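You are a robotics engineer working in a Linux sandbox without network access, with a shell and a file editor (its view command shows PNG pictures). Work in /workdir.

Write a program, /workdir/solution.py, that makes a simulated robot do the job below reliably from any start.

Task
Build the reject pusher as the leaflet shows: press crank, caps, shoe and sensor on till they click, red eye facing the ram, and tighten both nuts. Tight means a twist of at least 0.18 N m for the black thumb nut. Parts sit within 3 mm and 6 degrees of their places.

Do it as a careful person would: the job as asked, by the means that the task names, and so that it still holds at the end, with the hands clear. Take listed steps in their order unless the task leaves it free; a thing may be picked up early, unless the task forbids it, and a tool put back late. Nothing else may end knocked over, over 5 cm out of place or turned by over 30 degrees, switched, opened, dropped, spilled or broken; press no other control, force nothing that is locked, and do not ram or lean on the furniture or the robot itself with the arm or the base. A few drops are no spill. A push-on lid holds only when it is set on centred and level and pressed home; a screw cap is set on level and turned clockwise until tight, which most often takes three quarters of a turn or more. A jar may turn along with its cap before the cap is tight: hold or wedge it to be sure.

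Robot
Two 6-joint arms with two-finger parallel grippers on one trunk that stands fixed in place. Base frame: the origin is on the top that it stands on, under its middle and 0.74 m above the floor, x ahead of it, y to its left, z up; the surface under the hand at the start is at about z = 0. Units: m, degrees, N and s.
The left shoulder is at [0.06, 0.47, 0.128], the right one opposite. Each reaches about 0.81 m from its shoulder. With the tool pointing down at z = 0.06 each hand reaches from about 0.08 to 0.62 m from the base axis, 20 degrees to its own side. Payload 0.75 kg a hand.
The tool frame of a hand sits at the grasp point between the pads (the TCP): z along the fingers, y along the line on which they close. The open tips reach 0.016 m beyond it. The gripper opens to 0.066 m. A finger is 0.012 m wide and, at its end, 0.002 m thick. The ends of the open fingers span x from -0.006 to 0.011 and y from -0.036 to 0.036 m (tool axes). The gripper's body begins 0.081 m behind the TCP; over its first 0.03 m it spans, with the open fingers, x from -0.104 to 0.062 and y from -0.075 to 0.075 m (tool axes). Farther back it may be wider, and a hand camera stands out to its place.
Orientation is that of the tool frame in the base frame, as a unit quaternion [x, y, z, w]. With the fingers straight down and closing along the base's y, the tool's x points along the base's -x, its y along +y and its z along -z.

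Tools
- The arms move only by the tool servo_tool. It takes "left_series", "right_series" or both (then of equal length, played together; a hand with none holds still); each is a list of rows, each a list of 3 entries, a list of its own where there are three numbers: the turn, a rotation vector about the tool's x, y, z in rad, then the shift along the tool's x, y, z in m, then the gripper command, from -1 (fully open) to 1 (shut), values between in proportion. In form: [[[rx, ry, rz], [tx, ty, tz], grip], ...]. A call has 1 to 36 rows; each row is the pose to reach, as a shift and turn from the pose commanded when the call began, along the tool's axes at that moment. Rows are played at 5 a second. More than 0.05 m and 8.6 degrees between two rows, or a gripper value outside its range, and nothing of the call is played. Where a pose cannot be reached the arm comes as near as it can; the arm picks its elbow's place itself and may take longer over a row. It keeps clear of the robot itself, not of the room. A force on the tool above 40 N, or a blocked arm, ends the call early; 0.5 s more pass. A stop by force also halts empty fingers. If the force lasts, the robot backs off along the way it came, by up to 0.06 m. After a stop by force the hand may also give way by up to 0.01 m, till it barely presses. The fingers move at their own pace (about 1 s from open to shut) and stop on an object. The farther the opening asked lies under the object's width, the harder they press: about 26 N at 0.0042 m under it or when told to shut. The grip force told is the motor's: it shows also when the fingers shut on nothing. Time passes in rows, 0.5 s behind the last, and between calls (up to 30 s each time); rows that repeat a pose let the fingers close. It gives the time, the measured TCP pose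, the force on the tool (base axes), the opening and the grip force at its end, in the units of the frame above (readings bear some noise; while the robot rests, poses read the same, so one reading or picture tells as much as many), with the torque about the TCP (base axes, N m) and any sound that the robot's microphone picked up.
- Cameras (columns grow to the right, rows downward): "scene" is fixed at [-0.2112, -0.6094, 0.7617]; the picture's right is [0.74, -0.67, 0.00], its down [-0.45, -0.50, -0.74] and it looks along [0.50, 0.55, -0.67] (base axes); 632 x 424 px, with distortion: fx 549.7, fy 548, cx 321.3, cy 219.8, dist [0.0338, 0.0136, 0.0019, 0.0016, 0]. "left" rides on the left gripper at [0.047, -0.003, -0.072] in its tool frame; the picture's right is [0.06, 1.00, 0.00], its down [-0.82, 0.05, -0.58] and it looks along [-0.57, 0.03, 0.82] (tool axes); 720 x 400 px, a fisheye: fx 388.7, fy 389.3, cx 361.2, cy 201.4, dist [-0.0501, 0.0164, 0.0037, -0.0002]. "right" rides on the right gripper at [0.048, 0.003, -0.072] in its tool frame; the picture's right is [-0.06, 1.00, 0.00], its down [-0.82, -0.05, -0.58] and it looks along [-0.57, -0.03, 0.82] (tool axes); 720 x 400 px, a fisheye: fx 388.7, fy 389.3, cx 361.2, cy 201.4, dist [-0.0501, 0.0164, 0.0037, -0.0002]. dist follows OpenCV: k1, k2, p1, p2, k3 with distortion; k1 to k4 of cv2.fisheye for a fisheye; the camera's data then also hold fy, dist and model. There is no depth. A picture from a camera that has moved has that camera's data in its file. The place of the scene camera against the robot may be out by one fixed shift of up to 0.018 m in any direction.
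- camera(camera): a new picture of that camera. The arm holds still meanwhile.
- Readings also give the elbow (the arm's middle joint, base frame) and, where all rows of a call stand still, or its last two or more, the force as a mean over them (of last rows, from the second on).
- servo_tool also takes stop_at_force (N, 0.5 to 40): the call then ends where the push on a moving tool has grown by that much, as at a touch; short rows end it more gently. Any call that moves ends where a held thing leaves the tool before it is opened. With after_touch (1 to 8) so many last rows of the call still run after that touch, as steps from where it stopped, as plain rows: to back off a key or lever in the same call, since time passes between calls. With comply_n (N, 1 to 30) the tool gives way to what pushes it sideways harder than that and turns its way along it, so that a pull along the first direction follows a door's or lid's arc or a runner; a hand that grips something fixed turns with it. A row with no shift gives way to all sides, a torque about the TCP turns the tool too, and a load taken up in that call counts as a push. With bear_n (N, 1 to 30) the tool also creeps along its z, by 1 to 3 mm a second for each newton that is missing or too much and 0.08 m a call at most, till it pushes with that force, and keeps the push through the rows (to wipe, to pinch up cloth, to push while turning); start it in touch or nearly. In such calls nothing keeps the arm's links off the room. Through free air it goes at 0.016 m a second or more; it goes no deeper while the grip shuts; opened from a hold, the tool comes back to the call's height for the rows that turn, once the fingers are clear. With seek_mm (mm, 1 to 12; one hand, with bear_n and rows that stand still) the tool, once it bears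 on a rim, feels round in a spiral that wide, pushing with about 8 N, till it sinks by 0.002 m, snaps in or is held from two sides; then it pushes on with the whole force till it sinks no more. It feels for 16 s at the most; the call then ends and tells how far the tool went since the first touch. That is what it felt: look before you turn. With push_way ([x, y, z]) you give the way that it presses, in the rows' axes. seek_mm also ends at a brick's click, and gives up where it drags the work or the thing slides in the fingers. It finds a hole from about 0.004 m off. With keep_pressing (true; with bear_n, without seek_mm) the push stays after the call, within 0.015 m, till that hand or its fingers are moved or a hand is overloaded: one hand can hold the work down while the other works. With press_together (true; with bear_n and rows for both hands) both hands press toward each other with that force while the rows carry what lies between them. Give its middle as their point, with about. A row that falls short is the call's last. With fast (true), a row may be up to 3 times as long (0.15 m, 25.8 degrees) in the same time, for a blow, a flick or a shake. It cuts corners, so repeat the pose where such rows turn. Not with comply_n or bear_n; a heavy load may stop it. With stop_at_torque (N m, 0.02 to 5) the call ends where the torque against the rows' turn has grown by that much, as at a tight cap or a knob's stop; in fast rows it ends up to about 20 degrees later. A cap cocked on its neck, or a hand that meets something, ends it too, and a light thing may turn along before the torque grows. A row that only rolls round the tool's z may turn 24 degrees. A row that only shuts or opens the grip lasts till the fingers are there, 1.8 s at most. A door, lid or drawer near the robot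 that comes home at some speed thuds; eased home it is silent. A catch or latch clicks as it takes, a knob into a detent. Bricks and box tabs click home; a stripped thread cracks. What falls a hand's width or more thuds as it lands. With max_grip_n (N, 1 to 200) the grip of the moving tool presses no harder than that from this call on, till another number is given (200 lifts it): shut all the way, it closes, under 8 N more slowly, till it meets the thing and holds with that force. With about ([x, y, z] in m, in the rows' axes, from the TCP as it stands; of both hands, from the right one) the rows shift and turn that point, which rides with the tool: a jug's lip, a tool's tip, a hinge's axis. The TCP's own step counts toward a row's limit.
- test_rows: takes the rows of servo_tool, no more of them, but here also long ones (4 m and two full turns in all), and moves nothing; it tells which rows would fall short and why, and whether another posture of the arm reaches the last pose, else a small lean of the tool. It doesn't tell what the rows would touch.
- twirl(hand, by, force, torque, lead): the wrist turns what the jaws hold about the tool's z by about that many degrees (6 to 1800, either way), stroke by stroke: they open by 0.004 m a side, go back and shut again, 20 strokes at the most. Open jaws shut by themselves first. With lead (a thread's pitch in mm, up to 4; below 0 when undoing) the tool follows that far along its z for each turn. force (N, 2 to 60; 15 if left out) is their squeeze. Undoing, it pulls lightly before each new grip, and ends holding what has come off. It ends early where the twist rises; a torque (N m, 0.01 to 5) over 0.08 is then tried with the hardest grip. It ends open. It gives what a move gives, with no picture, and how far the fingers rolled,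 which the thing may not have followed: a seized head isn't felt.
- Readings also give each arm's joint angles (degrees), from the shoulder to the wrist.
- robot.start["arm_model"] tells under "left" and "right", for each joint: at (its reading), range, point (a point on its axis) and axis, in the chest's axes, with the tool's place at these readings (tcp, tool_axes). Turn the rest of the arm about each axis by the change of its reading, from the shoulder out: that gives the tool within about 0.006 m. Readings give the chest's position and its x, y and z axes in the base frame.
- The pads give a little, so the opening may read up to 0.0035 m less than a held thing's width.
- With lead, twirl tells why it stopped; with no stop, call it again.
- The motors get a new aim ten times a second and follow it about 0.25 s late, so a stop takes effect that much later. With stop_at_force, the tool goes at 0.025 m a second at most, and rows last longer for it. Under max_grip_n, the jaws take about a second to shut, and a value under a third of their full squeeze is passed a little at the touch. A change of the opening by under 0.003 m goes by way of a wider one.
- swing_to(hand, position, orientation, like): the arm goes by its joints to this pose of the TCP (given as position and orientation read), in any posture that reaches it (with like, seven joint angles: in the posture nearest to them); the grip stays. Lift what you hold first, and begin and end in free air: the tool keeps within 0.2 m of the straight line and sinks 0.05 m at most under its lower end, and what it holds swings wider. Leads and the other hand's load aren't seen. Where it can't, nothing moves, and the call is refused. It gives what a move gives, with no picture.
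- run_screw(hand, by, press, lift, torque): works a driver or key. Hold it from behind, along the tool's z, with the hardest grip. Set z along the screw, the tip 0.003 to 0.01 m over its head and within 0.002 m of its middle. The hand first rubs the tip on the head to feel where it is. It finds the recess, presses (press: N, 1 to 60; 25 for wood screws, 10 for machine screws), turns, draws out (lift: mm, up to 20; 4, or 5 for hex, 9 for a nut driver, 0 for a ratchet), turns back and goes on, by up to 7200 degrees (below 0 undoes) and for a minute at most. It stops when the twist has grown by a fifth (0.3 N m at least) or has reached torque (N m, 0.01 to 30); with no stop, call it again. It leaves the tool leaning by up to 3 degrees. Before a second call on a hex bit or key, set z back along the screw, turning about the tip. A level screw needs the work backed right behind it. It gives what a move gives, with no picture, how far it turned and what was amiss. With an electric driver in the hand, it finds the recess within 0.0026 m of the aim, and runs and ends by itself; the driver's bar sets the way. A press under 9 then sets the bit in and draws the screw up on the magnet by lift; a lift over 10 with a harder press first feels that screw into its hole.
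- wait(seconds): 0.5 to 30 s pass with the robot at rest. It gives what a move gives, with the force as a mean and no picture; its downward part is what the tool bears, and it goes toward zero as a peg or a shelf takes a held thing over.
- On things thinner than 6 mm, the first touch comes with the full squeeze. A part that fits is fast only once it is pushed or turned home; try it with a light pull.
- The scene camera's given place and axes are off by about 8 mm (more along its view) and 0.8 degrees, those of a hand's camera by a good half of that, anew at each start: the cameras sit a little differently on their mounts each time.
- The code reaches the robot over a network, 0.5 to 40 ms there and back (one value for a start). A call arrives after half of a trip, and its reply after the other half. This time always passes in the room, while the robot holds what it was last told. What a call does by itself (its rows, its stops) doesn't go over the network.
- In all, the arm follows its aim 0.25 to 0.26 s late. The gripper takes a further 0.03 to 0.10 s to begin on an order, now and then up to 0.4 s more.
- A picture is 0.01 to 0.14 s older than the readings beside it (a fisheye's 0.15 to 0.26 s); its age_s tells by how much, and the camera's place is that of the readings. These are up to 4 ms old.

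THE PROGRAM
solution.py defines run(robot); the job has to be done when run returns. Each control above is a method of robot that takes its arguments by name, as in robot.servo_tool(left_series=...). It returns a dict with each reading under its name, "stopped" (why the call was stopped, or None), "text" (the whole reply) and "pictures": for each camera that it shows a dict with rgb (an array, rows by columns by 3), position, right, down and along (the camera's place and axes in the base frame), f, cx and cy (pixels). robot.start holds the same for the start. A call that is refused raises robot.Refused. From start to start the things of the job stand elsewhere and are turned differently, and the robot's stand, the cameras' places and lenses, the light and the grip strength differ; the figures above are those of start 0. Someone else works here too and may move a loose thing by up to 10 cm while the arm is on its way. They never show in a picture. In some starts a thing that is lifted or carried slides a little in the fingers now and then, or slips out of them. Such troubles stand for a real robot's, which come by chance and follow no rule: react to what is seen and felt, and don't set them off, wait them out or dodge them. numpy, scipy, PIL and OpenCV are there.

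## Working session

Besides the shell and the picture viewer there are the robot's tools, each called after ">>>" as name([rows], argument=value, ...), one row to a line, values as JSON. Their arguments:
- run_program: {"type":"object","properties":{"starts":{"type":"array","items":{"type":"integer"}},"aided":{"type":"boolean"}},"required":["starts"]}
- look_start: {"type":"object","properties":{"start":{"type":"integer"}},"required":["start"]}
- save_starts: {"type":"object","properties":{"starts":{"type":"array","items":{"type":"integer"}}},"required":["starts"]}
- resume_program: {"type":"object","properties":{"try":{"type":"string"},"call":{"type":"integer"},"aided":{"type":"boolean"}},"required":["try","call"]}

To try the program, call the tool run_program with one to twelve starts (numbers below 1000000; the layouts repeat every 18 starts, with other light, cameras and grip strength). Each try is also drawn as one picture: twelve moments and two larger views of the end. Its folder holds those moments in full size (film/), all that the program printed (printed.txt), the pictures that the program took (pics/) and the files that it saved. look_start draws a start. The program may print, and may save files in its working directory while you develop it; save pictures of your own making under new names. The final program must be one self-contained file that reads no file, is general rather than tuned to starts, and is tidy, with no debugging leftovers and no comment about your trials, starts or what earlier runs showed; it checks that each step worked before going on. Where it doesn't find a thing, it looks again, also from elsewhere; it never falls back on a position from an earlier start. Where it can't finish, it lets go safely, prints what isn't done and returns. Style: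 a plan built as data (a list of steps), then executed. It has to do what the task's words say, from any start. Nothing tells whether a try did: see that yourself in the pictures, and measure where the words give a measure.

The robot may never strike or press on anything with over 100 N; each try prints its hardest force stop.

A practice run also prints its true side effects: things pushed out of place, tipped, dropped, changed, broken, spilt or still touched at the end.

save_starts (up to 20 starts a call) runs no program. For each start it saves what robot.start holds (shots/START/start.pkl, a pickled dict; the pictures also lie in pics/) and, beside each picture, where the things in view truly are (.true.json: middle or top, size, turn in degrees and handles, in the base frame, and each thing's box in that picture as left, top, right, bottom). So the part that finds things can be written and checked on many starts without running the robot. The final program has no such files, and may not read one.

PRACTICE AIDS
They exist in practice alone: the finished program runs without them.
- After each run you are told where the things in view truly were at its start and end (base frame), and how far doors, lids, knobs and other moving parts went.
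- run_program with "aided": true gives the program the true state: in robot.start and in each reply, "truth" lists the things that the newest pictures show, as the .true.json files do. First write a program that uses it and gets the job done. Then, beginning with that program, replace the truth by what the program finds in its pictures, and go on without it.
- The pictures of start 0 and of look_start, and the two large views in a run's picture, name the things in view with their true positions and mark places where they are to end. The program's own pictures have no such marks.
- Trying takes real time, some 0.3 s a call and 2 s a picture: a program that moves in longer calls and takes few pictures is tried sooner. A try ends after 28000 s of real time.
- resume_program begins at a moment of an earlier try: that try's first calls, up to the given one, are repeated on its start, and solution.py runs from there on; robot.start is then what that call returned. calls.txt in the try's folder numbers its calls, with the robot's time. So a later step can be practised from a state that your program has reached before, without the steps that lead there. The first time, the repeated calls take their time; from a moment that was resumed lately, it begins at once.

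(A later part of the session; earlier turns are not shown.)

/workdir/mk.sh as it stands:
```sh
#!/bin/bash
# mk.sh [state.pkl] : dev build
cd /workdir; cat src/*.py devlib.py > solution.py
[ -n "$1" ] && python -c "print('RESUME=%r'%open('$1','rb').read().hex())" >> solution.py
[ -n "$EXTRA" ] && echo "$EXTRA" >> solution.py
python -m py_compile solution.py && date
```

```bash
cd /workdir && cat src/50_arm.py
```

```text
# ---------------------------------------------------------------- the arms

OPEN = 0.066
DOWN = pose(np.diag([-1.0, 1, -1]))
ELBOW, FOREARM, WRIST = np.array([0.05955, 0, 0.3]), 0.3, 0.1997
JOINT_AXES = (Z, Y, Y, Z, Y, Z)
JOINT_LINKS = (0 * Z, ELBOW, FOREARM * Z, 0 * Z, 0 * Z, WRIST * Z)
JOINT_RANGES = np.array([[-150, -18, 42, -80, 12, -168], [150, 64, 152, 80, 121, 168]]) * DEG
STIFFNESS = np.array([160, 250, 320, 50, 100, 15])              # N m per radian
SLACK = np.array([0.15, 0.35, 0.48, 0.11, 0.25, 0.17]) * DEG    # how far friction holds a joint back
SAG = np.array([0, 0, 0.42, 0, 0, 0]) * DEG                     # how far weight pulls it
SHOULDER_SLACK, SHOULDER_SAG = 1.7 * DEG, 2.8 * DEG             # more of both for each metre of reach


class Arm:
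    """One arm. Its poses are true ones: the readings, mended by the joint offsets found by sight."""

    def __init__(self, robot, side):
        self.robot, self.side = robot, side
        self.sign = 1 if side == 'left' else -1
        self.shoulder = np.array([0.06, 0.47 * self.sign, 0.128])
        self.mount = pose(Rotation.from_euler('ZYZ', [176.56 * self.sign, 35.09, -90.03], True).as_matrix(),
                          [0.0475, -0.0028 * self.sign, -0.07205])
        self.offsets = np.zeros(6)
        self.slack, self.sag = SLACK.copy(), SAG.copy()
        self.grip = -1.0
        self.gains = np.ones(3)
        self.home = shift([0.34, 0.39 * self.sign, 0.25]) @ DOWN
        self.load = None  # the shape that the hand holds, and its pose in the tool frame
        self.clicked = False
        self.in_doubt = False  # whether the robot has altered what was commanded
        self.note(robot.start)
        self.command = self.joints

    def note(self, reply):
        self.reply = reply
        for sound in re.findall('snap|click|pop', reply['text'].partition('heard:')[2]):
            self.clicked = sound != 'pop'
        self.joints = self.solve(pose(Rotation.from_quat(self.reading('orientation')).as_matrix(),
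                                      self.reading('position')))
        return reply

    def reading(self, name):
        return self.reply[f'{self.side}_{name}']

    def find_camera(self):
        """Learns the camera's colour cast, and its place from where it shows the fingers."""
        view = View(self.picture(), self.mount)
        colours = view.rgb[(view.rgb.min(2) > 40) & (view.rgb.max(2) < 240)]
        self.gains = 1 / np.median(colours / colours.mean(1, keepdims=True), 0)
        guesses = [shift(self.mount[:3, 2] * depth * MM) for depth in range(-15, 16, 3)]
        found = hunt(fingers(round(self.gap / MM)), guesses, view, 45, leeway(0.35, 4), belief=pose())
        if found.score < 0.5:
            raise Setback(f'the {self.side} camera does not show the fingers clearly')
        self.mount = inverse(found.at) @ self.mount

    def frames(self, joints):
        """Each joint's frame, and last that of the tool."""
        frames = [shift(self.shoulder)]
        for axis, link, angle in zip(JOINT_AXES, JOINT_LINKS, joints):
            frames.append(frames[-1] @ turn(axis * angle) @ shift(link))
        return frames

    def forward(self, joints):
        return self.frames(joints)[-1]

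    def solve(self, tool):
        wrist = tool[:3, 3] - tool[:3, 2] * WRIST - self.shoulder
        upper, kink = norm(ELBOW), np.arctan2(ELBOW[0], ELBOW[2])
        bend = np.arccos(np.clip((wrist @ wrist - upper ** 2 - FOREARM ** 2) / (2 * upper * FOREARM), -1, 1))
        lean = (np.arctan2(norm(wrist[:2]), wrist[2])
                - np.arctan2(FOREARM * np.sin(bend), upper + FOREARM * np.cos(bend)))
        rest = turn(-Y * (lean + bend)) @ turn(-Z * heading(wrist)) @ tool
        return np.array([heading(wrist), lean - kink, bend + kink, heading(rest[:2, 2]),
                         np.arccos(np.clip(rest[2, 2], -1, 1)), np.arctan2(rest[2, 1], -rest[2, 0])])

    def nearest(self, tool):
        """The allowed joint angles that come nearest to a pose."""
        return np.clip(self.solve(tool), *JOINT_RANGES)

    def berth(self, tool):
        """How far the forearm stays from the mast between the shoulders."""
        foot, reach = self.shoulder[:2], (tool[:3, 3] - tool[:3, 2] * WRIST - self.shoulder)[:2]
        return norm(foot + reach * np.clip(-foot @ reach / (reach @ reach), 0, 1)) - 0.068

    def strain(self, tool):
        """How awkward a pose is for the arm; infinite where it is out of reach."""
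        joints = self.solve(tool)
        spare = np.minimum(joints - JOINT_RANGES[0], JOINT_RANGES[1] - joints)
        if spare.min() < 0 or self.berth(tool) < 0.012:
            return np.inf
        return np.sum(ramp(spare, 15 * DEG, 0) ** 2) + 0.03 * joints[5] ** 2

    def rates(self):
        """How the tool turns and shifts with each joint (6 x 6)."""
        *frames, tool = self.frames(self.joints + self.offsets)
        axes = np.array([frame[:3, :3] @ axis for frame, axis in zip(frames, JOINT_AXES)])
        return np.c_[axes, np.cross(axes, tool[:3, 3] - np.array(frames)[:, :3, 3])].T

    @property
    def tool(self):
        return self.forward(self.joints + self.offsets)

    def reset(self, tool):
        """Swings to a pose in free air, which leaves no doubt about what is commanded."""
        joints = self.solve(tool) - self.offsets
        self.command, self.in_doubt = joints + self.lead(joints, np.zeros(6)), False
        aim = self.forward(self.command)
        self.note(self.robot.swing_to(hand=self.side, position=aim[:3, 3].tolist(),
                                      orientation=Rotation.from_matrix(aim[:3, :3]).as_quat().tolist(),
                                      like=self.reading('joint angles')))

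    def shies(self, tools, gap):
        """Whether the robot would refuse these poses, give or take a little, as too near its own stand."""
        places = np.array(tools)[:, :3, 3]
        inward = (self.shoulder - places) * [1, 1, 0]
        if norm(inward, axis=1).min() > 0.22 and places[:, 0].min() > 0.08:
            return False
        back = inverse(self.forward(self.command))
        rows = [untwist(back @ self.forward(self.solve(shift((way - Z) * 4 * MM) @ tool) - self.offsets))
                for way, tool in zip(unit(inward), tools)]
        rows = rows[::-(len(rows) // 36 + 1)][::-1]
        try:
            verdict = self.robot.test_rows(**self.series(rows, grip_for(gap)))['text']
        except self.robot.Refused:
            return True
        return "robot's body" in verdict or 'no clear posture' in verdict

    def lead(self, joints, ways):
        """How far the command has to be ahead of joints that move these ways (-1 to 1 each)."""
        lead = ways * self.slack - self.sag
        reach = norm((self.frames(joints)[3][:3, 3] - self.shoulder)[:2])
        lead[1] += (ways[1] * SHOULDER_SLACK - SHOULDER_SAG) * reach
        return lead

    def series(self, rows, grip):
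        return {f'{self.side}_series': [[row[:3], row[3:], grip] for row in np.round(rows, 7).tolist()]}

    def send(self, rows, command, **options):
        """Plays rows, each a turn and a shift, that end at these commanded joint angles."""
        reply = self.note(self.robot.servo_tool(**self.series(rows, self.grip), **options))
        self.command = self.joints if reply['stopped'] else command
        short = 'out of reach' in reply['text']
        self.in_doubt |= short
        if reply['stopped'] or short and not np.allclose(rows, 0, atol=1e-6):
            raise Setback(reply['stopped'] or f'the {self.side} arm fell short')

    def play(self, commands):
        """Sends commanded joint angles as rows."""
        steps = [self.command]
        for command in commands:
            change = untwist(inverse(self.forward(steps[-1])) @ self.forward(command))
            count = int(max(norm(change[:3]) / (8 * DEG), norm(change[3:]) / 0.046)) + 1
            steps += list(np.linspace(steps[-1], command, count + 1)[1:])
        for first in range(1, len(steps), 36):
            back, batch = inverse(self.forward(self.command)), steps[first:first + 36]
            self.send([untwist(back @ self.forward(step)) for step in batch], batch[-1])

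    def roll(self, by, **options):
        """Turns the last joint alone; clockwise as seen from above where the angle is positive."""
        angles = np.linspace(0, by, int(abs(by) / (22 * DEG)) + 2)
        rows = [[0, 0, angle, 0, 0, 0] for angle in [*angles[1:], by]]
        self.send(rows, self.command + by * np.eye(6)[5], **options)

    def follow(self, path, free=True):
        """Moves through true joint angles. In free air, learns from where the joints come to rest."""
        before = self.joints
        ways, commands = np.zeros(6), []
        for joints in np.array(path) - self.offsets:
            ways = np.clip(ways + (joints - before) / (0.1 * SLACK), -1, 1)
            commands.append(joints + self.lead(joints, ways))
            before = joints
        self.play(commands + commands[-1:] * 2)
        if free and 'leant on' in self.reply['text']:
            raise Setback(f'the {self.side} arm touched something')
        if free and self.in_doubt:
            self.reset(self.forward(path[-1]))
        elif free:
            short = np.clip(before - self.joints, -0.5 * DEG, 0.5 * DEG) * (np.abs(ways) > 0.9)
            self.sag -= 0.12 * short
            self.slack = np.clip(self.slack + 0.08 * ways * short, 0.3 * SLACK, 2 * SLACK)

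    def line(self, start, goal, pace):
        """Joint angles along a straight line that starts and ends gently."""
        change = untwist(inverse(start) @ goal)
        count = int(1.5 * max(norm(change[:3]) / (6 * DEG), norm(change[3:]) / pace)) + 1
        return [self.nearest(start @ twist(change * share)) for share in eased(count)]

    def glide(self, goal, pace=0.012, free=True):
        self.follow(self.line(self.tool, goal, pace), free)

    def settle(self, goal, within, points=(PAD,)):
        """Moves to a pose and mends it till these points of the tool are about that near their places.

        Each move ends a little off by chance, so less is asked each time. Tells whether it got there.
        """
        for count in range(9):
            miss = norm((carry(goal, points) - carry(self.tool, points)) * [1, 1, 0.6], axis=1).max()
            askew = norm(untwist(inverse(goal) @ self.tool)[:3])
            if max(miss / within, askew / DEG) < 1 + 0.2 * count:
                return True
            if count > 1 and miss > 5 * MM or self.reading('wrist_force')[2] > 22:
                break
            self.glide(goal)
        return False

    def lower(self, goal):
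        """Goes down toward a pose till something clicks, in steps so short that it only rests on what it meets."""
        self.clicked, stalls = False, 0
        while stalls < 2 and not self.clicked and (height := self.tool[2, 3]) > goal[2, 3] + 0.6 * MM:
            self.glide(shift(Z * max(height - goal[2, 3] - 3 * MM, 0)) @ goal, 2 * MM, free=False)
            stalls = stalls + 1 if height - self.tool[2, 3] < 1 * MM else 0

    def push(self, force):
        """Bears straight down with about that force on what the tool already touches."""
        rates = self.rates()
        ways = np.clip(np.linalg.solve(rates, np.r_[0 * Z, -Z]) * 5, -1, 1) * (force > 0)
        full = self.joints + self.lead(self.joints, ways) + rates[3:].T @ (-force * Z) / STIFFNESS
        self.play(list(np.linspace(self.command, full, 4)[1:]) + [full] * 2)

    def press(self):
        """Bears down harder and harder till something clicks, and eases off again."""
        for force in (12, 18, 18, 24):
            self.push(force)
            if self.clicked:
                break
        self.push(3)

    @property
    def gap(self):
        return self.reading('gripper_width')

    def set_fingers(self, gap):
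        self.grip = grip_for(gap)
        self.play([self.command] * 2)

    def release(self, gap):
        """Stops bearing down, so that the hand does not sink, and opens the fingers."""
        self.push(0)
        self.set_fingers(gap)

    def sweep(self, stops):
        """Joint angles from each set to the next, starting and ending gently."""
        path = []
        for start, goal in pairwise(stops):
            change = untwist(inverse(self.forward(start)) @ self.forward(goal))
            rows = max(norm(change[3:]) / 0.04, norm(change[:3]) / (8 * DEG), np.abs(goal - start).max() / (12 * DEG))
            path += [start + (goal - start) * share for share in eased(int(1.5 * rows + 0.99))]
        return path or stops[-1:]

    @property
    def carried(self):
        """The load as a list of solids."""
        return [(self.load[0], self.tool @ self.load[1])] if self.load else []

    def picture(self):
        return self.robot.camera(camera=self.side)['pictures'][self.side]

    def look(self):
        view = View(self.picture(), self.tool @ self.mount, self.gains)
        view.block(hand(self.tool, self.gap)[:2])
        return view


def grip_for(gap):
    return float(np.clip(1 - 2 * gap / OPEN, -1, 1))


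def hand(tool, gap):
    """The solids of a hand at a pose and an opening."""
    gap = round(gap / MM)
    return [(fingers(gap), tool), (knuckles(gap), tool), (PALM, tool)]


def eased(count):
    shares = np.arange(1, count + 1) / count
    return shares * shares * (3 - 2 * shares)
```

```bash
cd /workdir && cat src/60_plan.py src/70_bench.py
```

```text
# ---------------------------------------------------------------- planning grips and paths

HALF_WIDTH = 0.59        # the hands stay within the robot's own width
CRUISE = 0.09            # fingertips and loads travel above this height
STEEPEST = 56 * DEG      # the most that a hand may tilt near the table
STEADY_ELBOW = 57 * DEG  # with its elbow bent less, an arm moves less exactly

# How much wider than a part the fingers open, the room that they keep below and beside them (mm), and the cost.
APPROACHES = (20, 2.4, 4, 0), (20, 0.6, 4, 0.3), (12, 0.6, 4, 0.5), (12, 0.6, 1.5, 0.9), (8, 0.6, 0.6, 1.2)


class Room:
    """The solids that a hand and its load have to keep clear of, less what they may be grazed by."""

    def __init__(self, solids, graze=0.0):
        self.graze = graze
        self.solids = [(shape, inverse(at), carry(at, shape.points)) for shape, at in solids]
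        self.boxes = np.array([(points.min(0), points.max(0)) for _, _, points in self.solids]).reshape(-1, 2, 3)

    def gap(self, shape, at):
        """How near a solid comes to the others, the table or the sides; 0.02 at the most."""
        points = carry(at, shape.points)
        low, high = points.min(0) - 0.02, points.max(0) + 0.02
        least = min(0.02, points[:, 2].min(), HALF_WIDTH - np.abs(points[:, 1]).max())
        for k in np.flatnonzero(np.all((self.boxes[:, 0] < high) & (self.boxes[:, 1] > low), 1)):
            if least < 0:
                break
            other, into, edges = self.solids[k]
            edges = edges[np.all((edges > low) & (edges < high), 1)]
            least = min(least, self.graze + other.gap(carry(into, points)).min(),
                        self.graze + shape.gap(carry(inverse(at), edges)).min(initial=1))
        return least

    def fits(self, tool, opening, margin):
        """Whether a hand has room; its bulky parts need more than its fingertips."""
        return all(self.gap(*solid) >= margin + more
                   for solid, more in zip(hand(tool, opening)[::-1], (7 * MM, 3 * MM, 0)))

    def free_spots(self):
        """Points of the bare table, and how much room there is around each for the fingers and the palm."""
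        spots = np.array(list(product(np.arange(0.06, 0.47, 0.025), np.arange(-0.45, 0.46, 0.025), [0])))
        low, high = [np.min([shape.gap(carry(into, spots + height * Z)) for shape, into, _ in self.solids], 0)
                     for height in (0.005, 0.13)]
        return spots[low > 0.03], np.minimum(low, high - 0.06)[low > 0.03]


@dataclass
class Move:
    """How a part gets from where it lies to a target."""
    arm: Arm
    grip: Grip
    opening: float
    target: np.ndarray = None
    seat: np.ndarray = None  # the target in the base's frame, where it is the part's seat
    rest: np.ndarray = None  # how the part settles from a target on the table


def drawn_back(shape, grip, by):
    """The grip moved back along the fingers, till their tips are that far clear of the part around them."""
    points = carry(inverse(grip.at), shape.points)
    return grip.at @ shift(Z * (points[np.abs(points[:, 0]) < 0.022, 2].min() - 0.016 - by))


def slant(tool):
    """The cost of a hand's tilt."""
    return (np.arccos(min(-tool[2, 2], 1)) / (25 * DEG)) ** 2 if -tool[2, 2] > np.cos(STEEPEST) else np.inf


def effort(arm, shape, grip, at):
    """How awkward it is to take or leave a part at a pose; infinite where the arm can't."""
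    tool = at @ grip.at
    if slant(tool) == np.inf or (strain := arm.strain(tool)) == np.inf:
        return np.inf
    strains = strain, arm.strain(at @ drawn_back(shape, grip, 6 * MM)), arm.strain(shift(0.026 * Z) @ tool)
    return 0.5 * max(strains) + slant(tool)


def has_room(room, shape, grip, at, opening, margin):
    """Whether the hand can come in at that opening and close."""
    tools = [at @ grip.at, at @ drawn_back(shape, grip, -4 * MM), at @ drawn_back(shape, grip, 12 * MM)]
    return (all(room.fits(tool, opening, margin) for tool in tools)
            and all(room.fits(tools[0], gap, margin) for gap in (grip.width, (grip.width + opening) / 2)))


def ways_to_take(arms, room, part, at, shunned=()):
    """The moves that can pick a part up, as yet without targets, each with its cost; the cheapest first."""
    found = []
    options = [(effort(arm, part.shape, grip, at) + grip.cost
                + sum(ramp(norm(untwist(inverse(grip.at) @ bad.at)), 0.7, 0) for bad in shunned), arm, grip)
               for arm, grip in product(arms, part.grips)]
    for cost, arm, grip in sorted(options, key=lambda option: option[0]):
        if cost == np.inf or len(found) >= 150:
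            break
        for more, below, beside, price in APPROACHES:
            opening = min(OPEN, grip.width + more * MM)
            if (has_room(room, part.shape, grip, shift(Z * (beside - below) * MM) @ at, opening, beside * MM)
                    and not arm.shies([at @ drawn_back(part.shape, grip, 0.025), at @ grip.at], opening)):
                found.append((cost + price, Move(arm, grip, opening)))
                break
    return sorted(found, key=lambda option: option[0])


def way_to_seat(takes, room, part, base, nearest):
    """The cheapest of the moves that can bring the part to its seat, if any can."""
    options = []
    for (cost, move), twin in product(takes, part.twins):
        seat = part.seat @ turn(Z * twin * DEG)
        steady = move.arm is nearest or move.arm.solve(base @ seat @ move.grip.at)[2] > STEADY_ELBOW
        if steady and not move.grip.spare:
            looks_away = (seat @ move.grip.at)[:2, 0] @ -seat[:2, 3] / 0.25
            options.append((cost + looks_away + 1.5 * effort(move.arm, part.shape, move.grip, base @ seat), move, seat))
    options = sorted((option for option in options if option[0] < np.inf), key=lambda option: option[0])
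    for margin, (_, move, seat) in product((2 * MM, 0.6 * MM), options[:200]):
        if has_room(room, part.shape, move.grip, base @ seat, min(OPEN, move.grip.width + 7 * MM), margin):
            return replace(move, target=base @ seat, seat=seat)
    return None


def laying(part, grip, up):
    """The pose in which a grip can leave the part on a bare table, and that in which it settles with that side up."""
    back = -grip.at[:3, 2]
    up = max((carry(turn(Z * twin * DEG), up) for twin in part.twins), key=back.dot)
    tip = np.clip(between(up, back) - 30 * DEG, 0, part.topple)
    if between(up, back) - tip > STEEPEST:
        return None
    at = part.shape.laid(carry(turn(unit(swing(up, back)) * tip), up), 0, 0 * Z)
    if not has_room(Room([]), part.shape, grip, at, min(OPEN, grip.width + 0.02), 0.3 * MM):
        return None
    return at, part.shape.stood(turned(at, swing(at[:3, :3] @ up, Z)), 0 * Z)


def way_to_spot(takes, room, part, up, taker, near, leads_on=bool):
    """A move that sets the part down with that side up, where the next arm can take it by a grip that leads on."""
    @cache
    def is_sequel(grip):
        if up[2] > 0.99:
            return leads_on(grip)
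        ways = (laying(part, grip, better) for better in part.stands if better[2] > up[2] + 0.5)
        return any(slant(at @ grip.at) < 3.5 for at, _ in filter(None, ways))

    def works(arm, grip, at, most, margin):
        return (effort(arm, part.shape, grip, at) < most
                and has_room(room, part.shape, grip, at, min(OPEN, grip.width + 0.02), margin))

    spots, around = room.free_spots()
    reach = norm(spots[:, :2] - taker.shoulder[:2], axis=1)
    prices = (25 * np.maximum(np.abs(reach - 0.39) - 0.08, 0) + 2 * np.abs(norm(spots - near, axis=1) - 0.05)
              + 1.5 * ramp(around, part.shape.radius + 0.04, 0.03) + ramp(spots[:, 0], 0.14, 0.06))
    layings = [(cost, move, *poses) for cost, move in takes if (poses := laying(part, move.grip, up))]
    layings.sort(key=lambda option: option[0] + slant(option[2] @ option[1].grip.at))
    options = []
    for (cost, move, at, rest), yaw in product(layings[:12], ALL_ROUND[::2]):
        foot, poses = move.arm.shoulder * [1, 1, 0], turn(Z * yaw * DEG) @ [at, rest]
        radii = np.round(norm(spots - foot, axis=1) / 0.02) * 0.02
        for radius in set(radii[radii < 0.7]):
            total = cost + effort(move.arm, part.shape, move.grip, shift(foot + radius * X) @ poses[0])
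            options += [(total + prices[k], move, poses, spots[k]) for k in np.flatnonzero(radii == radius)
                        if total < np.inf]
    for _, move, poses, spot in sorted(options, key=lambda option: option[0])[:2500]:
        target, rest = shift(spot) @ turn(Z * heading(spot - move.arm.shoulder)) @ poses
        if (room.gap(part.shape, shift(0.012 * Z) @ rest) > 0.011
                and works(move.arm, move.grip, target, np.inf, 0.3 * MM)
                and any(works(taker, grip, rest, 3.8, 1.5 * MM) for grip in filter(is_sequel, part.grips))):
            return replace(move, target=target, rest=rest)
    return None


def way_through(arm, room, goal):
    """Joint angles that take the hand and its load over everything to a pose."""
    def solids(joints):
        tool = arm.forward(joints)
        return hand(tool, arm.gap) + ([(arm.load[0], tool @ arm.load[1])] if arm.load else [])

    def gap(joints):
        return min(arm.berth(arm.forward(joints)), *[room.gap(*solid) for solid in solids(joints)])

    def raised(joints, height):
        for _ in range(2):
            lowest = min(carry(at, shape.points)[:, 2].min() for shape, at in solids(joints))
            joints = arm.nearest(shift(Z * max(height - lowest, 0)) @ arm.forward(joints))
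        return joints

    def is_clear(joints, needed):
        """Near either end of the way, no more room is asked than there is at that end."""
        here = arm.forward(joints)[:3, 3]
        return gap(joints) >= min(needed, *[min(there, 0.7 * there) - 1 * MM + 0.2 * max(norm(here - point) - 0.05, 0)
                                            for there, point in ends])

    start, end = arm.joints + arm.offsets, arm.nearest(goal)
    ends = [(gap(joints), arm.forward(joints)[:3, 3]) for joints in (start, end)]
    home = arm.solve(arm.home)
    first, last = [np.r_[joints[0], home[1:5], joints[5]] for joints in (start, end)]
    at_home = [np.r_[home[:5], joints[5]] for joints in (start, end)]
    detours = [], [first], [last], [first, last], at_home, [first, *at_home], [*at_home, last]
    for wary, needed, via, height in product((True, False), (0.012, 0.004), detours, (CRUISE, 0.16, 0)):
        path = arm.sweep([start, raised(start, height), *via, raised(end, height), end])
        if (all(is_clear(joints, needed) for joints in path)
                and not (wary and arm.shies([arm.forward(joints) for joints in path], arm.gap))):
            return path
    raise Setback(f'the {arm.side} arm has no free way')


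def viewpoints(arm, room, point, distance, count, variety):
    """Tool poses from which the camera sees a point from well apart, in an easy order. Each variety gives others."""
    def is_hidden(tool):
        eye = (tool @ arm.mount)[:3, 3]
        return any(shape.hides(carry(into, eye), carry(into, [point + 0.03 * unit(eye - point)]))
                   for shape, into, _ in room.solids)

    aim, dice = turn(-Y * 19 * DEG)[:3, 2], np.random.default_rng(variety)
    options = []
    for yaw, pitch, roll, farther in product(ALL_ROUND, (-15, 0, -30, 20), (0, -22, 22), (0, 0.05, 0.11)):
        axes = turn(Z * yaw * DEG) @ turn(Y * pitch * DEG) @ turn(X * roll * DEG) @ DOWN
        tool = shift(point) @ axes @ shift(-arm.mount[:3, 3] - aim * (distance + farther))
        cost = 0.3 * arm.strain(tool) + abs(pitch + 15) / 60 + abs(roll) / 90 + farther * 10
        if cost < np.inf and tool[2, 3] > 0.075:
            options.append((cost + dice.uniform(0, 0.3 * variety), tool, axes[:3, :3] @ aim))
    chosen = []
    while options and len(chosen) < count:
        options.sort(key=lambda option: -option[0] - sum(4 * ramp(option[2] @ ray, 0.72, 1) for _, _, ray in chosen))
        while options:
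            option = options.pop()
            if room.fits(option[1], OPEN, 0.012) and not is_hidden(option[1]) and not arm.shies([option[1]], OPEN):
                chosen.append(option)
                break
    tools = sorted((tool for _, tool, _ in chosen), key=lambda tool: arm.solve(tool)[5])
    return tools[::-1] if arm.joints[5] > 0 else tools


# ---------------------------------------------------------------- knowing the bench

# Where the left hand looks round from (x, y), and its headings there; the right one mirrors it.
LOOKOUTS = {(0.34, 0.39): (-60, 15), (0.28, 0.20): (100, 60, 15, -30, -85, -140, -175, -210), (0.18, 0.15): (-195, -50)}


@dataclass(eq=False)
class Loose:
    """Where a loose thing was last seen."""
    shape: Shape
    at: np.ndarray


class Bench:
    """The arms, and what they have seen of the things on the table."""

    def __init__(self, robot):
        self.arms = [Arm(robot, 'left'), Arm(robot, 'right')]
        self.stand = [(MAST, pose())] + [(ARM_FOOT, shift(arm.shoulder * [1, 1, 0])) for arm in self.arms]
        self.leaflet, self.boards, self.base = [], [], None
        self.loose, self.mistaken = [], []
        self.mounted = ()     # the names of the parts that sit in their places
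        self.threaded = None  # the nut that is on its stud but not yet tight
        self.free_run = 0.0   # how far that nut may still be spun without care
        self.stale = True     # whether the table has to be looked over
        self.surveys = 0
        self.retries = 0      # of the step in hand

    def assembly(self, but=None):
        if self.base is None:
            return []
        parts = [part for part in (*map(PARTS.get, self.mounted), self.threaded) if part not in (None, but)]
        return [(BASE, self.base), (MOTOR, self.base)] + [(part.shape, self.base @ part.seat) for part in parts]

    def things(self, but=None):
        return self.assembly(but) + [(item.shape, item.at) for item in self.loose if item is not but]

    def room(self, but=None, graze=0.0):
        boards = [(BOARD, board.at) for board in self.boards]
        return Room(self.stand + self.leaflet + boards + self.things(but), graze)

    def nearest_arm(self, point):
        return min(self.arms, key=lambda arm: norm(point - arm.shoulder))

    def park(self, arm):
        if norm(arm.tool[:3, 3] - arm.home[:3, 3]) > 0.06:
            arm.follow(way_through(arm, self.room(), arm.home))

    def go(self, arm, goal):
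        """Takes a hand to a pose, with the other one out of its way."""
        self.park(self.arms[arm is self.arms[0]])
        arm.follow(way_through(arm, self.room(), goal))

    def shoot(self, arm, tool):
        """A picture from a pose, with its arm and that arm's joint readings."""
        self.go(arm, tool)
        view = arm.look()
        view.block(arm.carried)
        return arm, arm.joints, view

    def look_round(self):
        """Pictures of the whole table, from other places than the time before."""
        height, aside = ((0.25, 0), (0.22, -20), (0.27, 15))[self.surveys % 3]
        self.surveys += 1
        return [self.shoot(arm, shift([x, y * arm.sign, height]) @ turn(Z * (yaw + aside) * arm.sign * DEG) @ DOWN)
                for arm in self.arms for (x, y), yaws in LOOKOUTS.items() for yaw in yaws]

    def look_at(self, arm, point, distance, count):
        return [self.shoot(arm, tool) for tool in viewpoints(arm, self.room(), point, distance, count, self.retries)]

    def calibrate(self, shots):
        """Finds the joint offsets and the base's pose with which all pictures of the base agree."""
        sights = []
        for arm, joints, view in shots:
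            if share_shown(BASE, self.base, view) > 0.45 and (found := sight_base(BASE, self.base, view)).score > 0.42:
                spread = np.linalg.inv(found.firmness / 9 + leeway(9, 50)) + np.linalg.inv(leeway(0.15, 0.5))
                weights = np.linalg.cholesky(np.linalg.inv(spread)).T
                sights.append((arm, joints, arm.mount @ inverse(view.place) @ found.at, weights))
        if any(sum(sight[0] is arm for sight in sights) < 2 for arm in self.arms):
            raise Setback('the base was seen too seldom')

        def unpack(values):
            return dict(zip(self.arms, values[3:].reshape(2, 6))), self.base @ twist([0, 0, *values[:3], 0])

        def misses(values):
            offsets, base = unpack(values)
            return np.concatenate([values[3:] / (3 * DEG)] + [
                weights @ untwist(inverse(base) @ arm.forward(joints + offsets[arm]) @ seen)
                for arm, joints, seen, weights in sights])

        start = np.r_[0, 0, 0, self.arms[0].offsets, self.arms[1].offsets]
        offsets, self.base = unpack(least_squares(misses, start, loss='soft_l1', x_scale=0.03, ftol=1e-5).x)
        for arm, joints, view in shots:
            arm.offsets = offsets[arm]
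            view.place = arm.forward(joints + arm.offsets) @ arm.mount

    def search(self, shape, views, count):
        """The likeliest poses of so many things of a shape: on the table, or else on the base."""
        over_base = self.base[:2, 3] + [[-0.16], [0.16]]
        found, chosen = [], []
        for area, floor in ((TABLE, 0.004), (over_base, 0.02), (over_base, 0.05)):
            places = sightings(shape, views, 16 if area is TABLE else 4, area=area, floor=floor)
            for rests, spot in (*product(([Z], shape.rests), places[:count + 3]), *product([[Z]], places[count + 3:])):
                result = identify(shape, spot[:3, 3], views, 12, self.things(), heading(spot[:3, 0]), rests)
                middle = carry(result.at, shape.middle)
                result.score *= 0.6 ** sum(item.shape is shape and norm(carry(item.at, shape.middle) - middle) < 0.02
                                           for item in self.mistaken)
                found.append((result.score, middle, result.at))
                chosen = []
                for score, middle, at in sorted(found, key=lambda item: -item[0]):
                    if score > 0.25 and all(norm(middle - other) > 1.3 * shape.radius for _, other, _ in chosen):
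                        chosen.append((score, middle, at))
                weakest = chosen[count - 1][0] if len(chosen) >= count else 0
                if weakest > 0.62:
                    break
            if weakest > 0.5:
                break
        return [at for _, _, at in chosen[:count]]

    def take_stock(self, views):
        """Finds the boards and the parts that still lie loose."""
        for view in views:
            view.block(self.stand + self.leaflet + self.assembly()[2:])
        self.loose = []
        self.boards = [Loose(BOARD, at) for at in find_boards(views)]
        wanted = Counter(part.shape for part in PARTS.values())
        wanted -= Counter(shape for shape, _ in self.assembly() + self.arms[0].carried + self.arms[1].carried)
        for shape, count in wanted.items():
            self.loose += [Loose(shape, at) for at in self.search(shape, views, count)]

    def survey(self, calibrate=False):
        shots = self.look_round()
        self.base = find_base(built(self.mounted), [view for *_, view in shots])
        if calibrate:
            self.calibrate(shots)
        self.leaflet = [find_leaflet([view for *_, view in shots])]
        for arm in self.arms[::-1]:
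            shots += self.look_at(arm, carry(self.base, 0.035 * Z), 0.2, 4)
        if calibrate:
            self.calibrate(shots)
        self.take_stock([view for *_, view in shots])
        self.stale = False

    def inspect(self, item):
        """Looks at a loose part from near by, to learn just how it and its neighbours lie."""
        shape = item.shape
        middle = carry(item.at, shape.middle)
        foot = np.r_[middle[:2], max(carry(item.at, shape.points)[:, 2].min(), 0)]
        arm = self.nearest_arm(middle)
        views = [view for *_, view in self.look_at(arm, middle, 0.135 + 0.6 * shape.radius, 3)]
        near = [(other, at) for other, at in self.things(item) if norm(at[:3, 3] - middle) < other.radius + 0.12]
        found = identify(shape, foot, views, 30, near, heading(item.at[:3, 0]))
        if found.score < 0.4:
            self.mistaken.append(item)
            raise Lost('it is not where it was seen')
        item.at = found.at
        for other in self.loose + self.boards:
            if other is not item and norm(other.at[:3, 3] - middle) < other.shape.radius + 0.08:
                found = fit(other.shape, other.at, views, leeway(1, 3), 16, [(shape, item.at)])
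                if found.score > 0.5 and found.count > 50:
                    other.at = found.at

    def sight_load(self, arm):
        """Takes a picture, and mends the pose of what the hand holds."""
        view = arm.look()
        for shape, at in arm.carried:
            slid = leeway([0.5, 2.5, 0.5], [1.2, 0.5, 1.2], arm.load[1])
            tipped = [arm.tool @ turned(arm.load[1], Y * angle * DEG, PAD) for angle in (-8, -4, 4, 8)]
            found = refit(shape, at, view, leeway(0.25, 0.5), 24, if_moved=slid, guesses=tipped)
            if found.score < 0.2:
                raise Setback('it cannot be made out in the hand')
            if shape is CRANK:  # it may also have spun, which only its pin shows
                found = max(fit(shape, found.at @ turn(Z * angle * DEG), [view], leeway([0.02, 0.02, 5], 0.02), 4)
                            for angle in range(-12, 13, 4))
            arm.load = shape, inverse(arm.tool) @ found.at
        return view

    def mend_base(self, view, in_the_way):
        found = refit(built(self.mounted), self.base, view, leeway(0.3, 3), 45, in_the_way + [(MOTOR, self.base)])
        if found.score < 0.36:
            raise Lost('the base is not where it was seen')
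        self.base = found.at

    def sight(self, arm):
        """Takes a picture, and mends the poses of the load and the base."""
        view = self.sight_load(arm)
        self.mend_base(view, arm.carried)

    def measure(self, arm, part):
        """Looks from two sides at a part on or just over its seat. Gives its fit in the base's frame."""
        point = carry(self.base @ part.seat, part.shape.middle)
        views = [view for *_, view in self.look_at(arm, point, 0.14 + 0.6 * part.shape.radius, 2)]
        for view in views:
            self.mend_base(view, [(part.shape, self.base @ part.seat)])
            view.place = inverse(self.base) @ view.place
        guesses = [shift(Z * height) @ part.seat @ turn(Z * yaw * DEG)
                   for height in np.arange(0, part.entry, 4 * MM) for yaw in {0, 180} - set(part.twins[1:])]
        return max((fit(part.shape, at, views, leeway(1, 3), 12, [(built(self.mounted), pose())]) for at in guesses),
                   key=lambda found: found.score * (1 if part.twins[1:] else 1 + marked(part.shape, found.at, views)))
```

```bash
cd /workdir && cat src/80_work.py src/90_plan.py
```

```text
# ---------------------------------------------------------------- handling parts

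PECKS = [0 * Z] + [carry(turn(Z * angle * DEG), radius * MM * X)
                   for radius, angles in ((0, (0,)), (1.2, (0, 180, 90, 270)), (2.2, (45, 225, 135, 315)))
                   for angle in angles]
FREE_RUN = 5.4 * 360 * DEG  # a nut spins freely for somewhat more than this
TIGHT = 0.24                # N m beyond friction; more than is asked, as the readings are rough
TWIST_RATE = 0.018 / DEG    # N m per radian by which the twist of a seated nut may grow


def pick_up(bench, item, move):
    arm, grip, shape, at = move.arm, move.grip, item.shape, item.at
    bench.go(arm, at @ drawn_back(shape, grip, 0.025))
    for span in (36, 14):
        found = refit(shape, at, arm.look(), leeway([0.05, 0.05, 1], [3, 3, 0.15], at), span, bench.things(item))
        if found.score < 0.25 or norm(found.at[:3, 3] - item.at[:3, 3]) > 0.015:
            raise Setback('it has moved')
        at = found.at
        if abs(arm.gap - move.opening) > 1.5 * MM:
            arm.set_fingers(move.opening)
        arm.settle(at @ drawn_back(shape, grip, 6 * MM), 1.2 * MM)
    if not arm.settle(at @ grip.at, 0.7 * MM):
        raise Setback('the fingers did not get round it')
    held = inverse(arm.tool) @ at
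    arm.set_fingers(0)
    if not -4.5 * MM < arm.gap - grip.width < 2.5 * MM:
        raise Setback('the fingers missed it')
    pinched = held @ grip.at @ shift(PAD)
    arm.load = shape, shift(-Y * pinched[1, 3]) @ turned(held, swing(pinched[:3, 1], Y), pinched[:3, 3])
    bench.loose.remove(item)
    arm.glide(shift(0.024 * Z) @ arm.tool)
    bench.sight_load(arm)


def let_go(bench, arm, by=8 * MM):
    """Opens the fingers by that much, or more where there is room, draws them back, and opens them fully."""
    (shape, held), room = arm.load, bench.room()
    while by < 15 * MM and room.fits(arm.tool, min(arm.gap + by + 4 * MM, OPEN), 3 * MM):
        by += 4 * MM
    points = carry(held, shape.points)
    arm.set_fingers(arm.gap + by)
    arm.load = None
    arm.glide(arm.tool @ shift(Z * (points[:, 2].min(where=np.abs(points[:, 0]) < 0.022, initial=0) - 0.05)))
    arm.set_fingers(OPEN)


def set_down(bench, move):
    arm, (shape, held) = move.arm, move.arm.load
    tool = move.target @ inverse(held)
    bench.go(arm, shift(0.022 * Z) @ tool)
    arm.settle(shift(6 * MM * Z) @ tool, 2 * MM)
    arm.lower(shift(-4 * MM * Z) @ tool)
    bench.loose.append(Loose(shape, move.rest))
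    let_go(bench, arm, 0.02)


def choose_move(bench, part, item, shunned):
    """The move that takes a loose part to its seat, or else to a spot where it is easier to take."""
    def leads_on(grip):
        return way_to_seat([(0, Move(taker, grip, OPEN))], room, part, bench.base, taker)

    taker = bench.nearest_arm((bench.base @ part.seat)[:3, 3])
    for graze in (0, 2 * MM):
        room = bench.room(item, graze)
        takes = ways_to_take(bench.arms, room, part, item.at, shunned)
        move = way_to_seat(takes, room, part, bench.base, taker)
        for up in part.stands:
            move = move or way_to_spot(takes, room, part, up, taker, item.at[:3, 3], leads_on)
        if move:
            return move
    raise Lost('no hand can get at it')


def fetch(bench, part, tried):
    """Gets the part into a hand that can mount it, by way of a better spot where need be.

    Grips tried before are shunned, and those used now are added to them.
    """
    goal, shunned = (bench.base @ part.seat)[:3, 3], tuple(tried)
    items = [item for item in bench.loose if item.shape is part.shape]
    if not items:
        raise Lost('it was not found')
    item = min(items, key=lambda item: norm(item.at[:3, 3] - goal))
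    for _ in range(6):
        bench.inspect(item)
        move = choose_move(bench, part, item, shunned)
        tried.append(move.grip)
        pick_up(bench, item, move)
        if move.seat is not None:
            return move
        set_down(bench, move)
        item = bench.loose[-1]
    raise Setback('it could not be set upright within reach')


def over(bench, move, offset):
    """The tool's pose that holds the part at an offset from its seat."""
    return bench.base @ shift(offset) @ move.seat @ inverse(move.arm.load[1])


def line_up(bench, part, move, height):
    """Brings the held part to a height over its seat, till a new picture changes nothing."""
    arm = move.arm
    for _ in range(4):
        goal, holes = over(bench, move, height * Z), carry(arm.load[1], np.array(part.holes) * MM)
        arm.settle(goal, 0.6 * MM, holes)
        bench.sight(arm)
        if np.abs(carry(over(bench, move, height * Z), holes) - carry(goal, holes))[:, :2].max() < 0.5 * MM:
            break


def put_on(bench, part, move):
    """Lines the held part up over its seat by sight and lowers it, feeling for the way in.

    A nut goes on so short a way that, in doubt, the height of its stud is felt too.
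    """
    arm, pecks, stud_top = move.arm, list(PECKS), 0
    if part.turns:
        pecks.insert(1, 4.5 * MM * (move.seat @ move.grip.at)[:3, 1])
    bench.go(arm, over(bench, move, max(CRUISE - part.seat[2, 3], part.entry + 0.02) * Z))
    bench.sight(arm)
    for aside in pecks:
        line_up(bench, part, move, part.entry + 5 * MM)
        arm.settle(over(bench, move, aside + (part.entry + 3 * MM) * Z), 0.5 * MM,
                   carry(arm.load[1], np.array(part.holes) * MM))
        arm.lower(over(bench, move, aside - 2 * MM * Z))
        height, rim = arm.tool[2, 3], over(bench, move, part.entry * Z)[2, 3]
        stud_top = max(stud_top, height, rim)
        if arm.clicked or height < (stud_top - 2 * MM if part.turns else rim - 0.45 * part.entry):
            return
        arm.glide(shift(4 * MM * Z) @ arm.tool, free=False)
    raise Setback('it would not go on')


def centre_ram(bench):
    """Shifts the ram along its slide by closing the fingers where its pin belongs, unless that is covered."""
    arm = bench.nearest_arm(bench.base[:3, 3])
    for _, move in ways_to_take([arm], bench.room(PARTS['ram']), RAM_PIN, bench.base @ RAM_PIN.seat)[:1]:
        tools = [RAM_PIN.seat @ at for at in (drawn_back(RAM, move.grip, 0.02), move.grip.at)]
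        bench.go(arm, bench.base @ tools[0])
        arm.set_fingers(move.opening)
        for within in (1 * MM, 0.4 * MM):
            bench.mend_base(arm.look(), [(RAM, bench.base @ RAM_PIN.seat)] * ('ram' not in bench.mounted))
            arm.settle(bench.base @ tools[1], within)
        arm.set_fingers(0)
        pinched = abs(arm.gap - move.grip.width) < 4 * MM
        arm.set_fingers(move.opening)
        arm.glide(bench.base @ tools[0])
        arm.set_fingers(OPEN)
        if not pinched:
            raise Setback("the fingers missed the ram's pin")
    return arm


def confirm(bench, part, arm):
    """Makes sure by sight that a part sits on its seat."""
    found = bench.measure(arm, part)
    if found.score < 0.33:
        raise Lost('it does not show in its place')
    miss = untwist(inverse(part.seat) @ found.at)
    if max(norm(miss[3:5]), miss[5]) > 3 * MM or norm(miss[:2 if len(part.twins) > 2 else 3]) > 5 * DEG:
        if part is not bench.threaded:
            bench.loose.append(Loose(part.shape, bench.base @ found.at))
        raise Setback('it does not sit right')


def roll_range(bench, arm, opening):
    """Between which angles the last joint can turn the hand where it is."""
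    room, joints = Room(bench.stand + bench.leaflet), arm.joints + arm.offsets
    barred = [angle for angle in np.arange(-165, 166, 5) * DEG
              if not room.fits(arm.forward(np.r_[joints[:5], angle]), opening, 6 * MM)]
    return (max([angle for angle in barred if angle < joints[5]], default=-165 * DEG) + 5 * DEG,
            min([angle for angle in barred if angle >= joints[5]], default=165 * DEG) - 5 * DEG)


def screw_down(bench, part, arm):
    """Turns a nut on its stud stroke by stroke: fast through its free run, then step by step till it is tight."""
    def hold(angle, lift=0.0):
        upright = bench.base @ part.seat @ shift((22.5 * MM + lift) * Z) @ DOWN
        return arm.forward(np.r_[arm.solve(upright)[:5], angle])

    opening, twists = 36 * MM, [0.06] * 3
    arm.release(opening)
    if not arm.load:
        bench.go(arm, max((hold(angle * DEG, 0.03) for angle in range(-150, 151, 50)),
                          key=lambda tool: bench.room().gap(PALM, tool)))
    arm.load = None
    first, last = roll_range(bench, arm, opening)
    for _ in range(int(12 * 360 * DEG / max(last - first, 90 * DEG))):
        arm.roll(first - arm.command[5])
        bench.mend_base(arm.look(), bench.assembly()[-1:])
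        if not arm.settle(hold(first), 0.8 * MM, [0 * Z]):
            raise Setback('the fingers did not get round it')
        arm.set_fingers(0)
        if arm.gap < 20 * MM:
            bench.threaded = None
            raise Lost('it fell off its stud')
        if spin := min(bench.free_run, last - first):
            bench.free_run -= spin
            arm.push(3)
            arm.roll(spin, stop_at_torque=0.25)
        while not bench.free_run and arm.command[5] < last - 10 * DEG and arm.gap > 22 * MM:
            enough = TIGHT + min(np.median(twists), 0.09)
            arm.roll(np.clip((enough - twists[-1]) / TWIST_RATE, 4 * DEG, 13 * DEG))
            twists.append(arm.reading('torque')[2])
            if np.mean(sorted(twists)[-3:]) > enough:
                arm.release(opening)
                arm.glide(shift(0.03 * Z) @ arm.tool)
                arm.set_fingers(OPEN)
                return
        arm.release(opening)
    raise Setback('it did not get tight')


def free_hands(bench):
    """Draws the hands back to their homes after a setback."""
    for arm in sorted(bench.arms, key=lambda arm: arm.tool[2, 3]):
        if arm.load:
            arm.set_fingers(0)
            if arm.gap < 4 * MM:
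                arm.load, bench.stale = None, True
        elif arm.grip == 1:
            arm.release(arm.gap + 0.01)
        if arm.tool[2, 3] < 0.12:
            arm.glide(shift(0.03 * Z) @ arm.tool if arm.load else arm.tool @ shift(-0.03 * Z), free=False)
        bench.park(arm)
        arm.reset(arm.home)
        if not arm.load:
            arm.set_fingers(OPEN)


def unload(bench):
    """Sets down what the hands still hold."""
    for arm in [arm for arm in bench.arms if arm.load]:
        shape, held = arm.load
        part = next(part for part in PARTS.values() if part.shape is shape)
        takes = [(0, Move(arm, Grip(inverse(held) @ shift(-3 * MM * Z), arm.gap, True, 0), OPEN))]
        moves = (way_to_spot(takes, bench.room(), part, up, arm, arm.tool[:3, 3]) for up in part.stands)
        if not (move := next(filter(None, moves), None)):
            raise Lost('there is no spot to set it down')
        set_down(bench, move)


# ---------------------------------------------------------------- the steps

def get_ready(bench, _part, _tried):
    for arm in bench.arms:
        arm.find_camera()
        arm.reset(arm.home)
    bench.survey(calibrate=True)


def press_on(bench, part, tried):
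    move = fetch(bench, part, tried)
    arm = move.arm
    put_on(bench, part, move)
    if not arm.clicked:
        arm.press()
    if not arm.clicked:
        raise Setback('it did not click')
    let_go(bench, arm)
    confirm(bench, part, arm)
    if not arm.clicked:
        bench.loose.append(Loose(part.shape, bench.base @ part.seat))
        raise Setback('it popped loose')


def lay_on(bench, part, tried):
    move = fetch(bench, part, tried)
    put_on(bench, part, move)
    let_go(bench, move.arm)
    confirm(bench, part, move.arm)


def lay_in_slide(bench, part, tried):
    move = fetch(bench, part, tried)
    put_on(bench, part, move)
    let_go(bench, move.arm)
    confirm(bench, part, centre_ram(bench))


def lay_on_pins(bench, part, tried):
    centre_ram(bench)
    lay_on(bench, part, tried)


def screw_on(bench, part, tried):
    if part is bench.threaded:
        arm = bench.nearest_arm((bench.base @ part.seat)[:3, 3])
    else:
        move = fetch(bench, part, tried)
        put_on(bench, part, move)
        arm, bench.threaded, bench.free_run = move.arm, part, FREE_RUN
    screw_down(bench, part, arm)
    confirm(bench, part, arm)
    bench.threaded = None


PLAN = [
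    (get_ready, 'survey'),
    (press_on, 'sensor'),
    (press_on, 'crank'),
    (lay_in_slide, 'ram'),
    (lay_on, 'bridge'),
    (screw_on, 'first nut'),
    (screw_on, 'second nut'),
    (lay_on_pins, 'link'),
    (press_on, 'crank cap'),
    (press_on, 'ram cap'),
    (press_on, 'shoe'),
]
TRIES = 6


def attempt(robot, bench, action, name):
    """Does a step, again after each setback. Tells whether it got done."""
    part, tried = PARTS.get(name), []
    for count in range(TRIES):
        bench.retries = count
        try:
            if count:
                free_hands(bench)
            if part and bench.stale:
                bench.survey()
            unload(bench)
            action(bench, part, tried)
        except (Setback, robot.Refused) as setback:
            print(f'{name}: {setback}')
            bench.stale |= isinstance(setback, Lost)
        else:
            bench.mounted += (name,) if part else ()
            return True
    return False


def stand_clear(robot, bench, troubled):
    """Leaves both hands empty and away from the work."""
    for count in range(3):
        try:
            if troubled or count:
                free_hands(bench)
            unload(bench)
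            for arm in bench.arms:
                bench.park(arm)
            return
        except (Setback, robot.Refused) as setback:
            print(f'standing clear: {setback}')


def run(robot):
    bench, steps = Bench(robot), list(PLAN)
    while steps and attempt(robot, bench, *steps[0]):
        steps.pop(0)
    stand_clear(robot, bench, troubled=bool(steps))
    if steps:
        print('Not done:', ', '.join(name for _, name in steps))
```

```bash
cd /workdir && ls runs/033_start81/state_*.pkl | head -20; sed -n '345,356p' runs/032_start81/calls.txt | cut -c1-200; ./mk.sh runs/033_start81/state_444.pkl
```

```text
runs/033_start81/state_0.pkl
runs/033_start81/state_1134.pkl
runs/033_start81/state_1180.pkl
runs/033_start81/state_1246.pkl
runs/033_start81/state_1372.pkl
runs/033_start81/state_275.pkl
runs/033_start81/state_312.pkl
runs/033_start81/state_444.pkl
runs/033_start81/state_604.pkl
runs/033_start81/state_70.pkl
runs/033_start81/state_743.pkl
345 448.9 s test_rows
346 456.6 s servo_tool
347 457.3 s swing_to
348 458.3 s servo_tool
349 459.0 s swing_to
350 459.9 s servo_tool
351 464.1 s servo_tool
352 464.1 s camera
353 467.9 s servo_tool
354 467.9 s camera
355 472.1 s servo_tool
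356 472.1 s camera
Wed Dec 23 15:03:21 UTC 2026
```

```bash
cd /workdir && ls runs | tail -5 && tail -c 300 solution.py | cut -c1-200; wc -l solution.py
```

```text
033_start86
033_start87
033_start89
033_start91
033_start95
696f6e945d9428473f1a36e2eb1c432d478000000000000000473fc06594af4f0d84658c0a63686573742061786573945d94285d9428473ff0000000000000470000000000000000470000000000000000655d9428470000000000000000473ff0000000
2026 solution.py
```

>>> resume_program(try="032_start81", call=350)

```text
start 81: the program ran to its end; ended at 484 s after 28 calls; force stops 0; side effects: none; picture: runs/034_start81/film.png
truly, at the start (base frame, m): pusher base with its motor middle [0.236, 0.034, 0.034], turned 34.0 degrees; green ram middle [0.133, 0.302, 0.023], turned 160.0 degrees; purple link middle [0.303, 0.266, 0.019], turned -90.0 degrees; white bridge middle [0.171, -0.338, 0.012], turned 2.0 degrees; pink crank disc middle [0.436, 0.299, 0.014], turned -84.0 degrees; yellow pin cap middle [0.252, -0.348, 0.009], turned 171.0 degrees; yellow pin cap middle [0.298, -0.387, 0.007], turned -128.0 degrees; black thumb nut middle [0.437, -0.305, 0.008], turned -49.0 degrees; black thumb nut middle [0.224, -0.412, 0.008], turned 8.0 degrees; pink pusher shoe middle [0.141, -0.208, 0.014], turned 141.0 degrees; blue sensor middle [0.179, 0.392, 0.024], turned -113.0 degrees; right parts board of the reject pusher middle [0.25, -0.231, 0.004], turned -96.0 degrees; leaflet middle [0.54, -0.044, 0.133], turned -79.0 degrees; left parts board of the reject pusher middle [0.263, 0.314, 0.008], turned -90.0 degrees
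truly, at the end (base frame, m): pusher base with its motor middle [0.236, 0.034, 0.034], turned 34.0 degrees; green ram middle [0.284, 0.067, 0.046], turned 34.0 degrees; purple link middle [0.303, 0.266, 0.019], turned -90.0 degrees; white bridge middle [0.095, -0.388, 0.005], turned 9.0 degrees; pink crank disc middle [0.173, -0.007, 0.05], turned 34.0 degrees; yellow pin cap middle [0.252, -0.348, 0.009], turned 171.0 degrees; yellow pin cap middle [0.298, -0.387, 0.007], turned -128.0 degrees; black thumb nut middle [0.437, -0.305, 0.008], turned -49.0 degrees; black thumb nut middle [0.224, -0.412, 0.008], turned 8.0 degrees; pink pusher shoe middle [0.141, -0.208, 0.014], turned 141.0 degrees; blue sensor middle [0.196, 0.057, 0.034], turned 34.0 degrees; right parts board of the reject pusher middle [0.25, -0.231, 0.004], turned -96.0 degrees; left parts board of the reject pusher middle [0.263, 0.314, 0.008], turned -90.0 degrees; leaflet middle [0.54, -0.044, 0.133], turned -79.0 degrees
```

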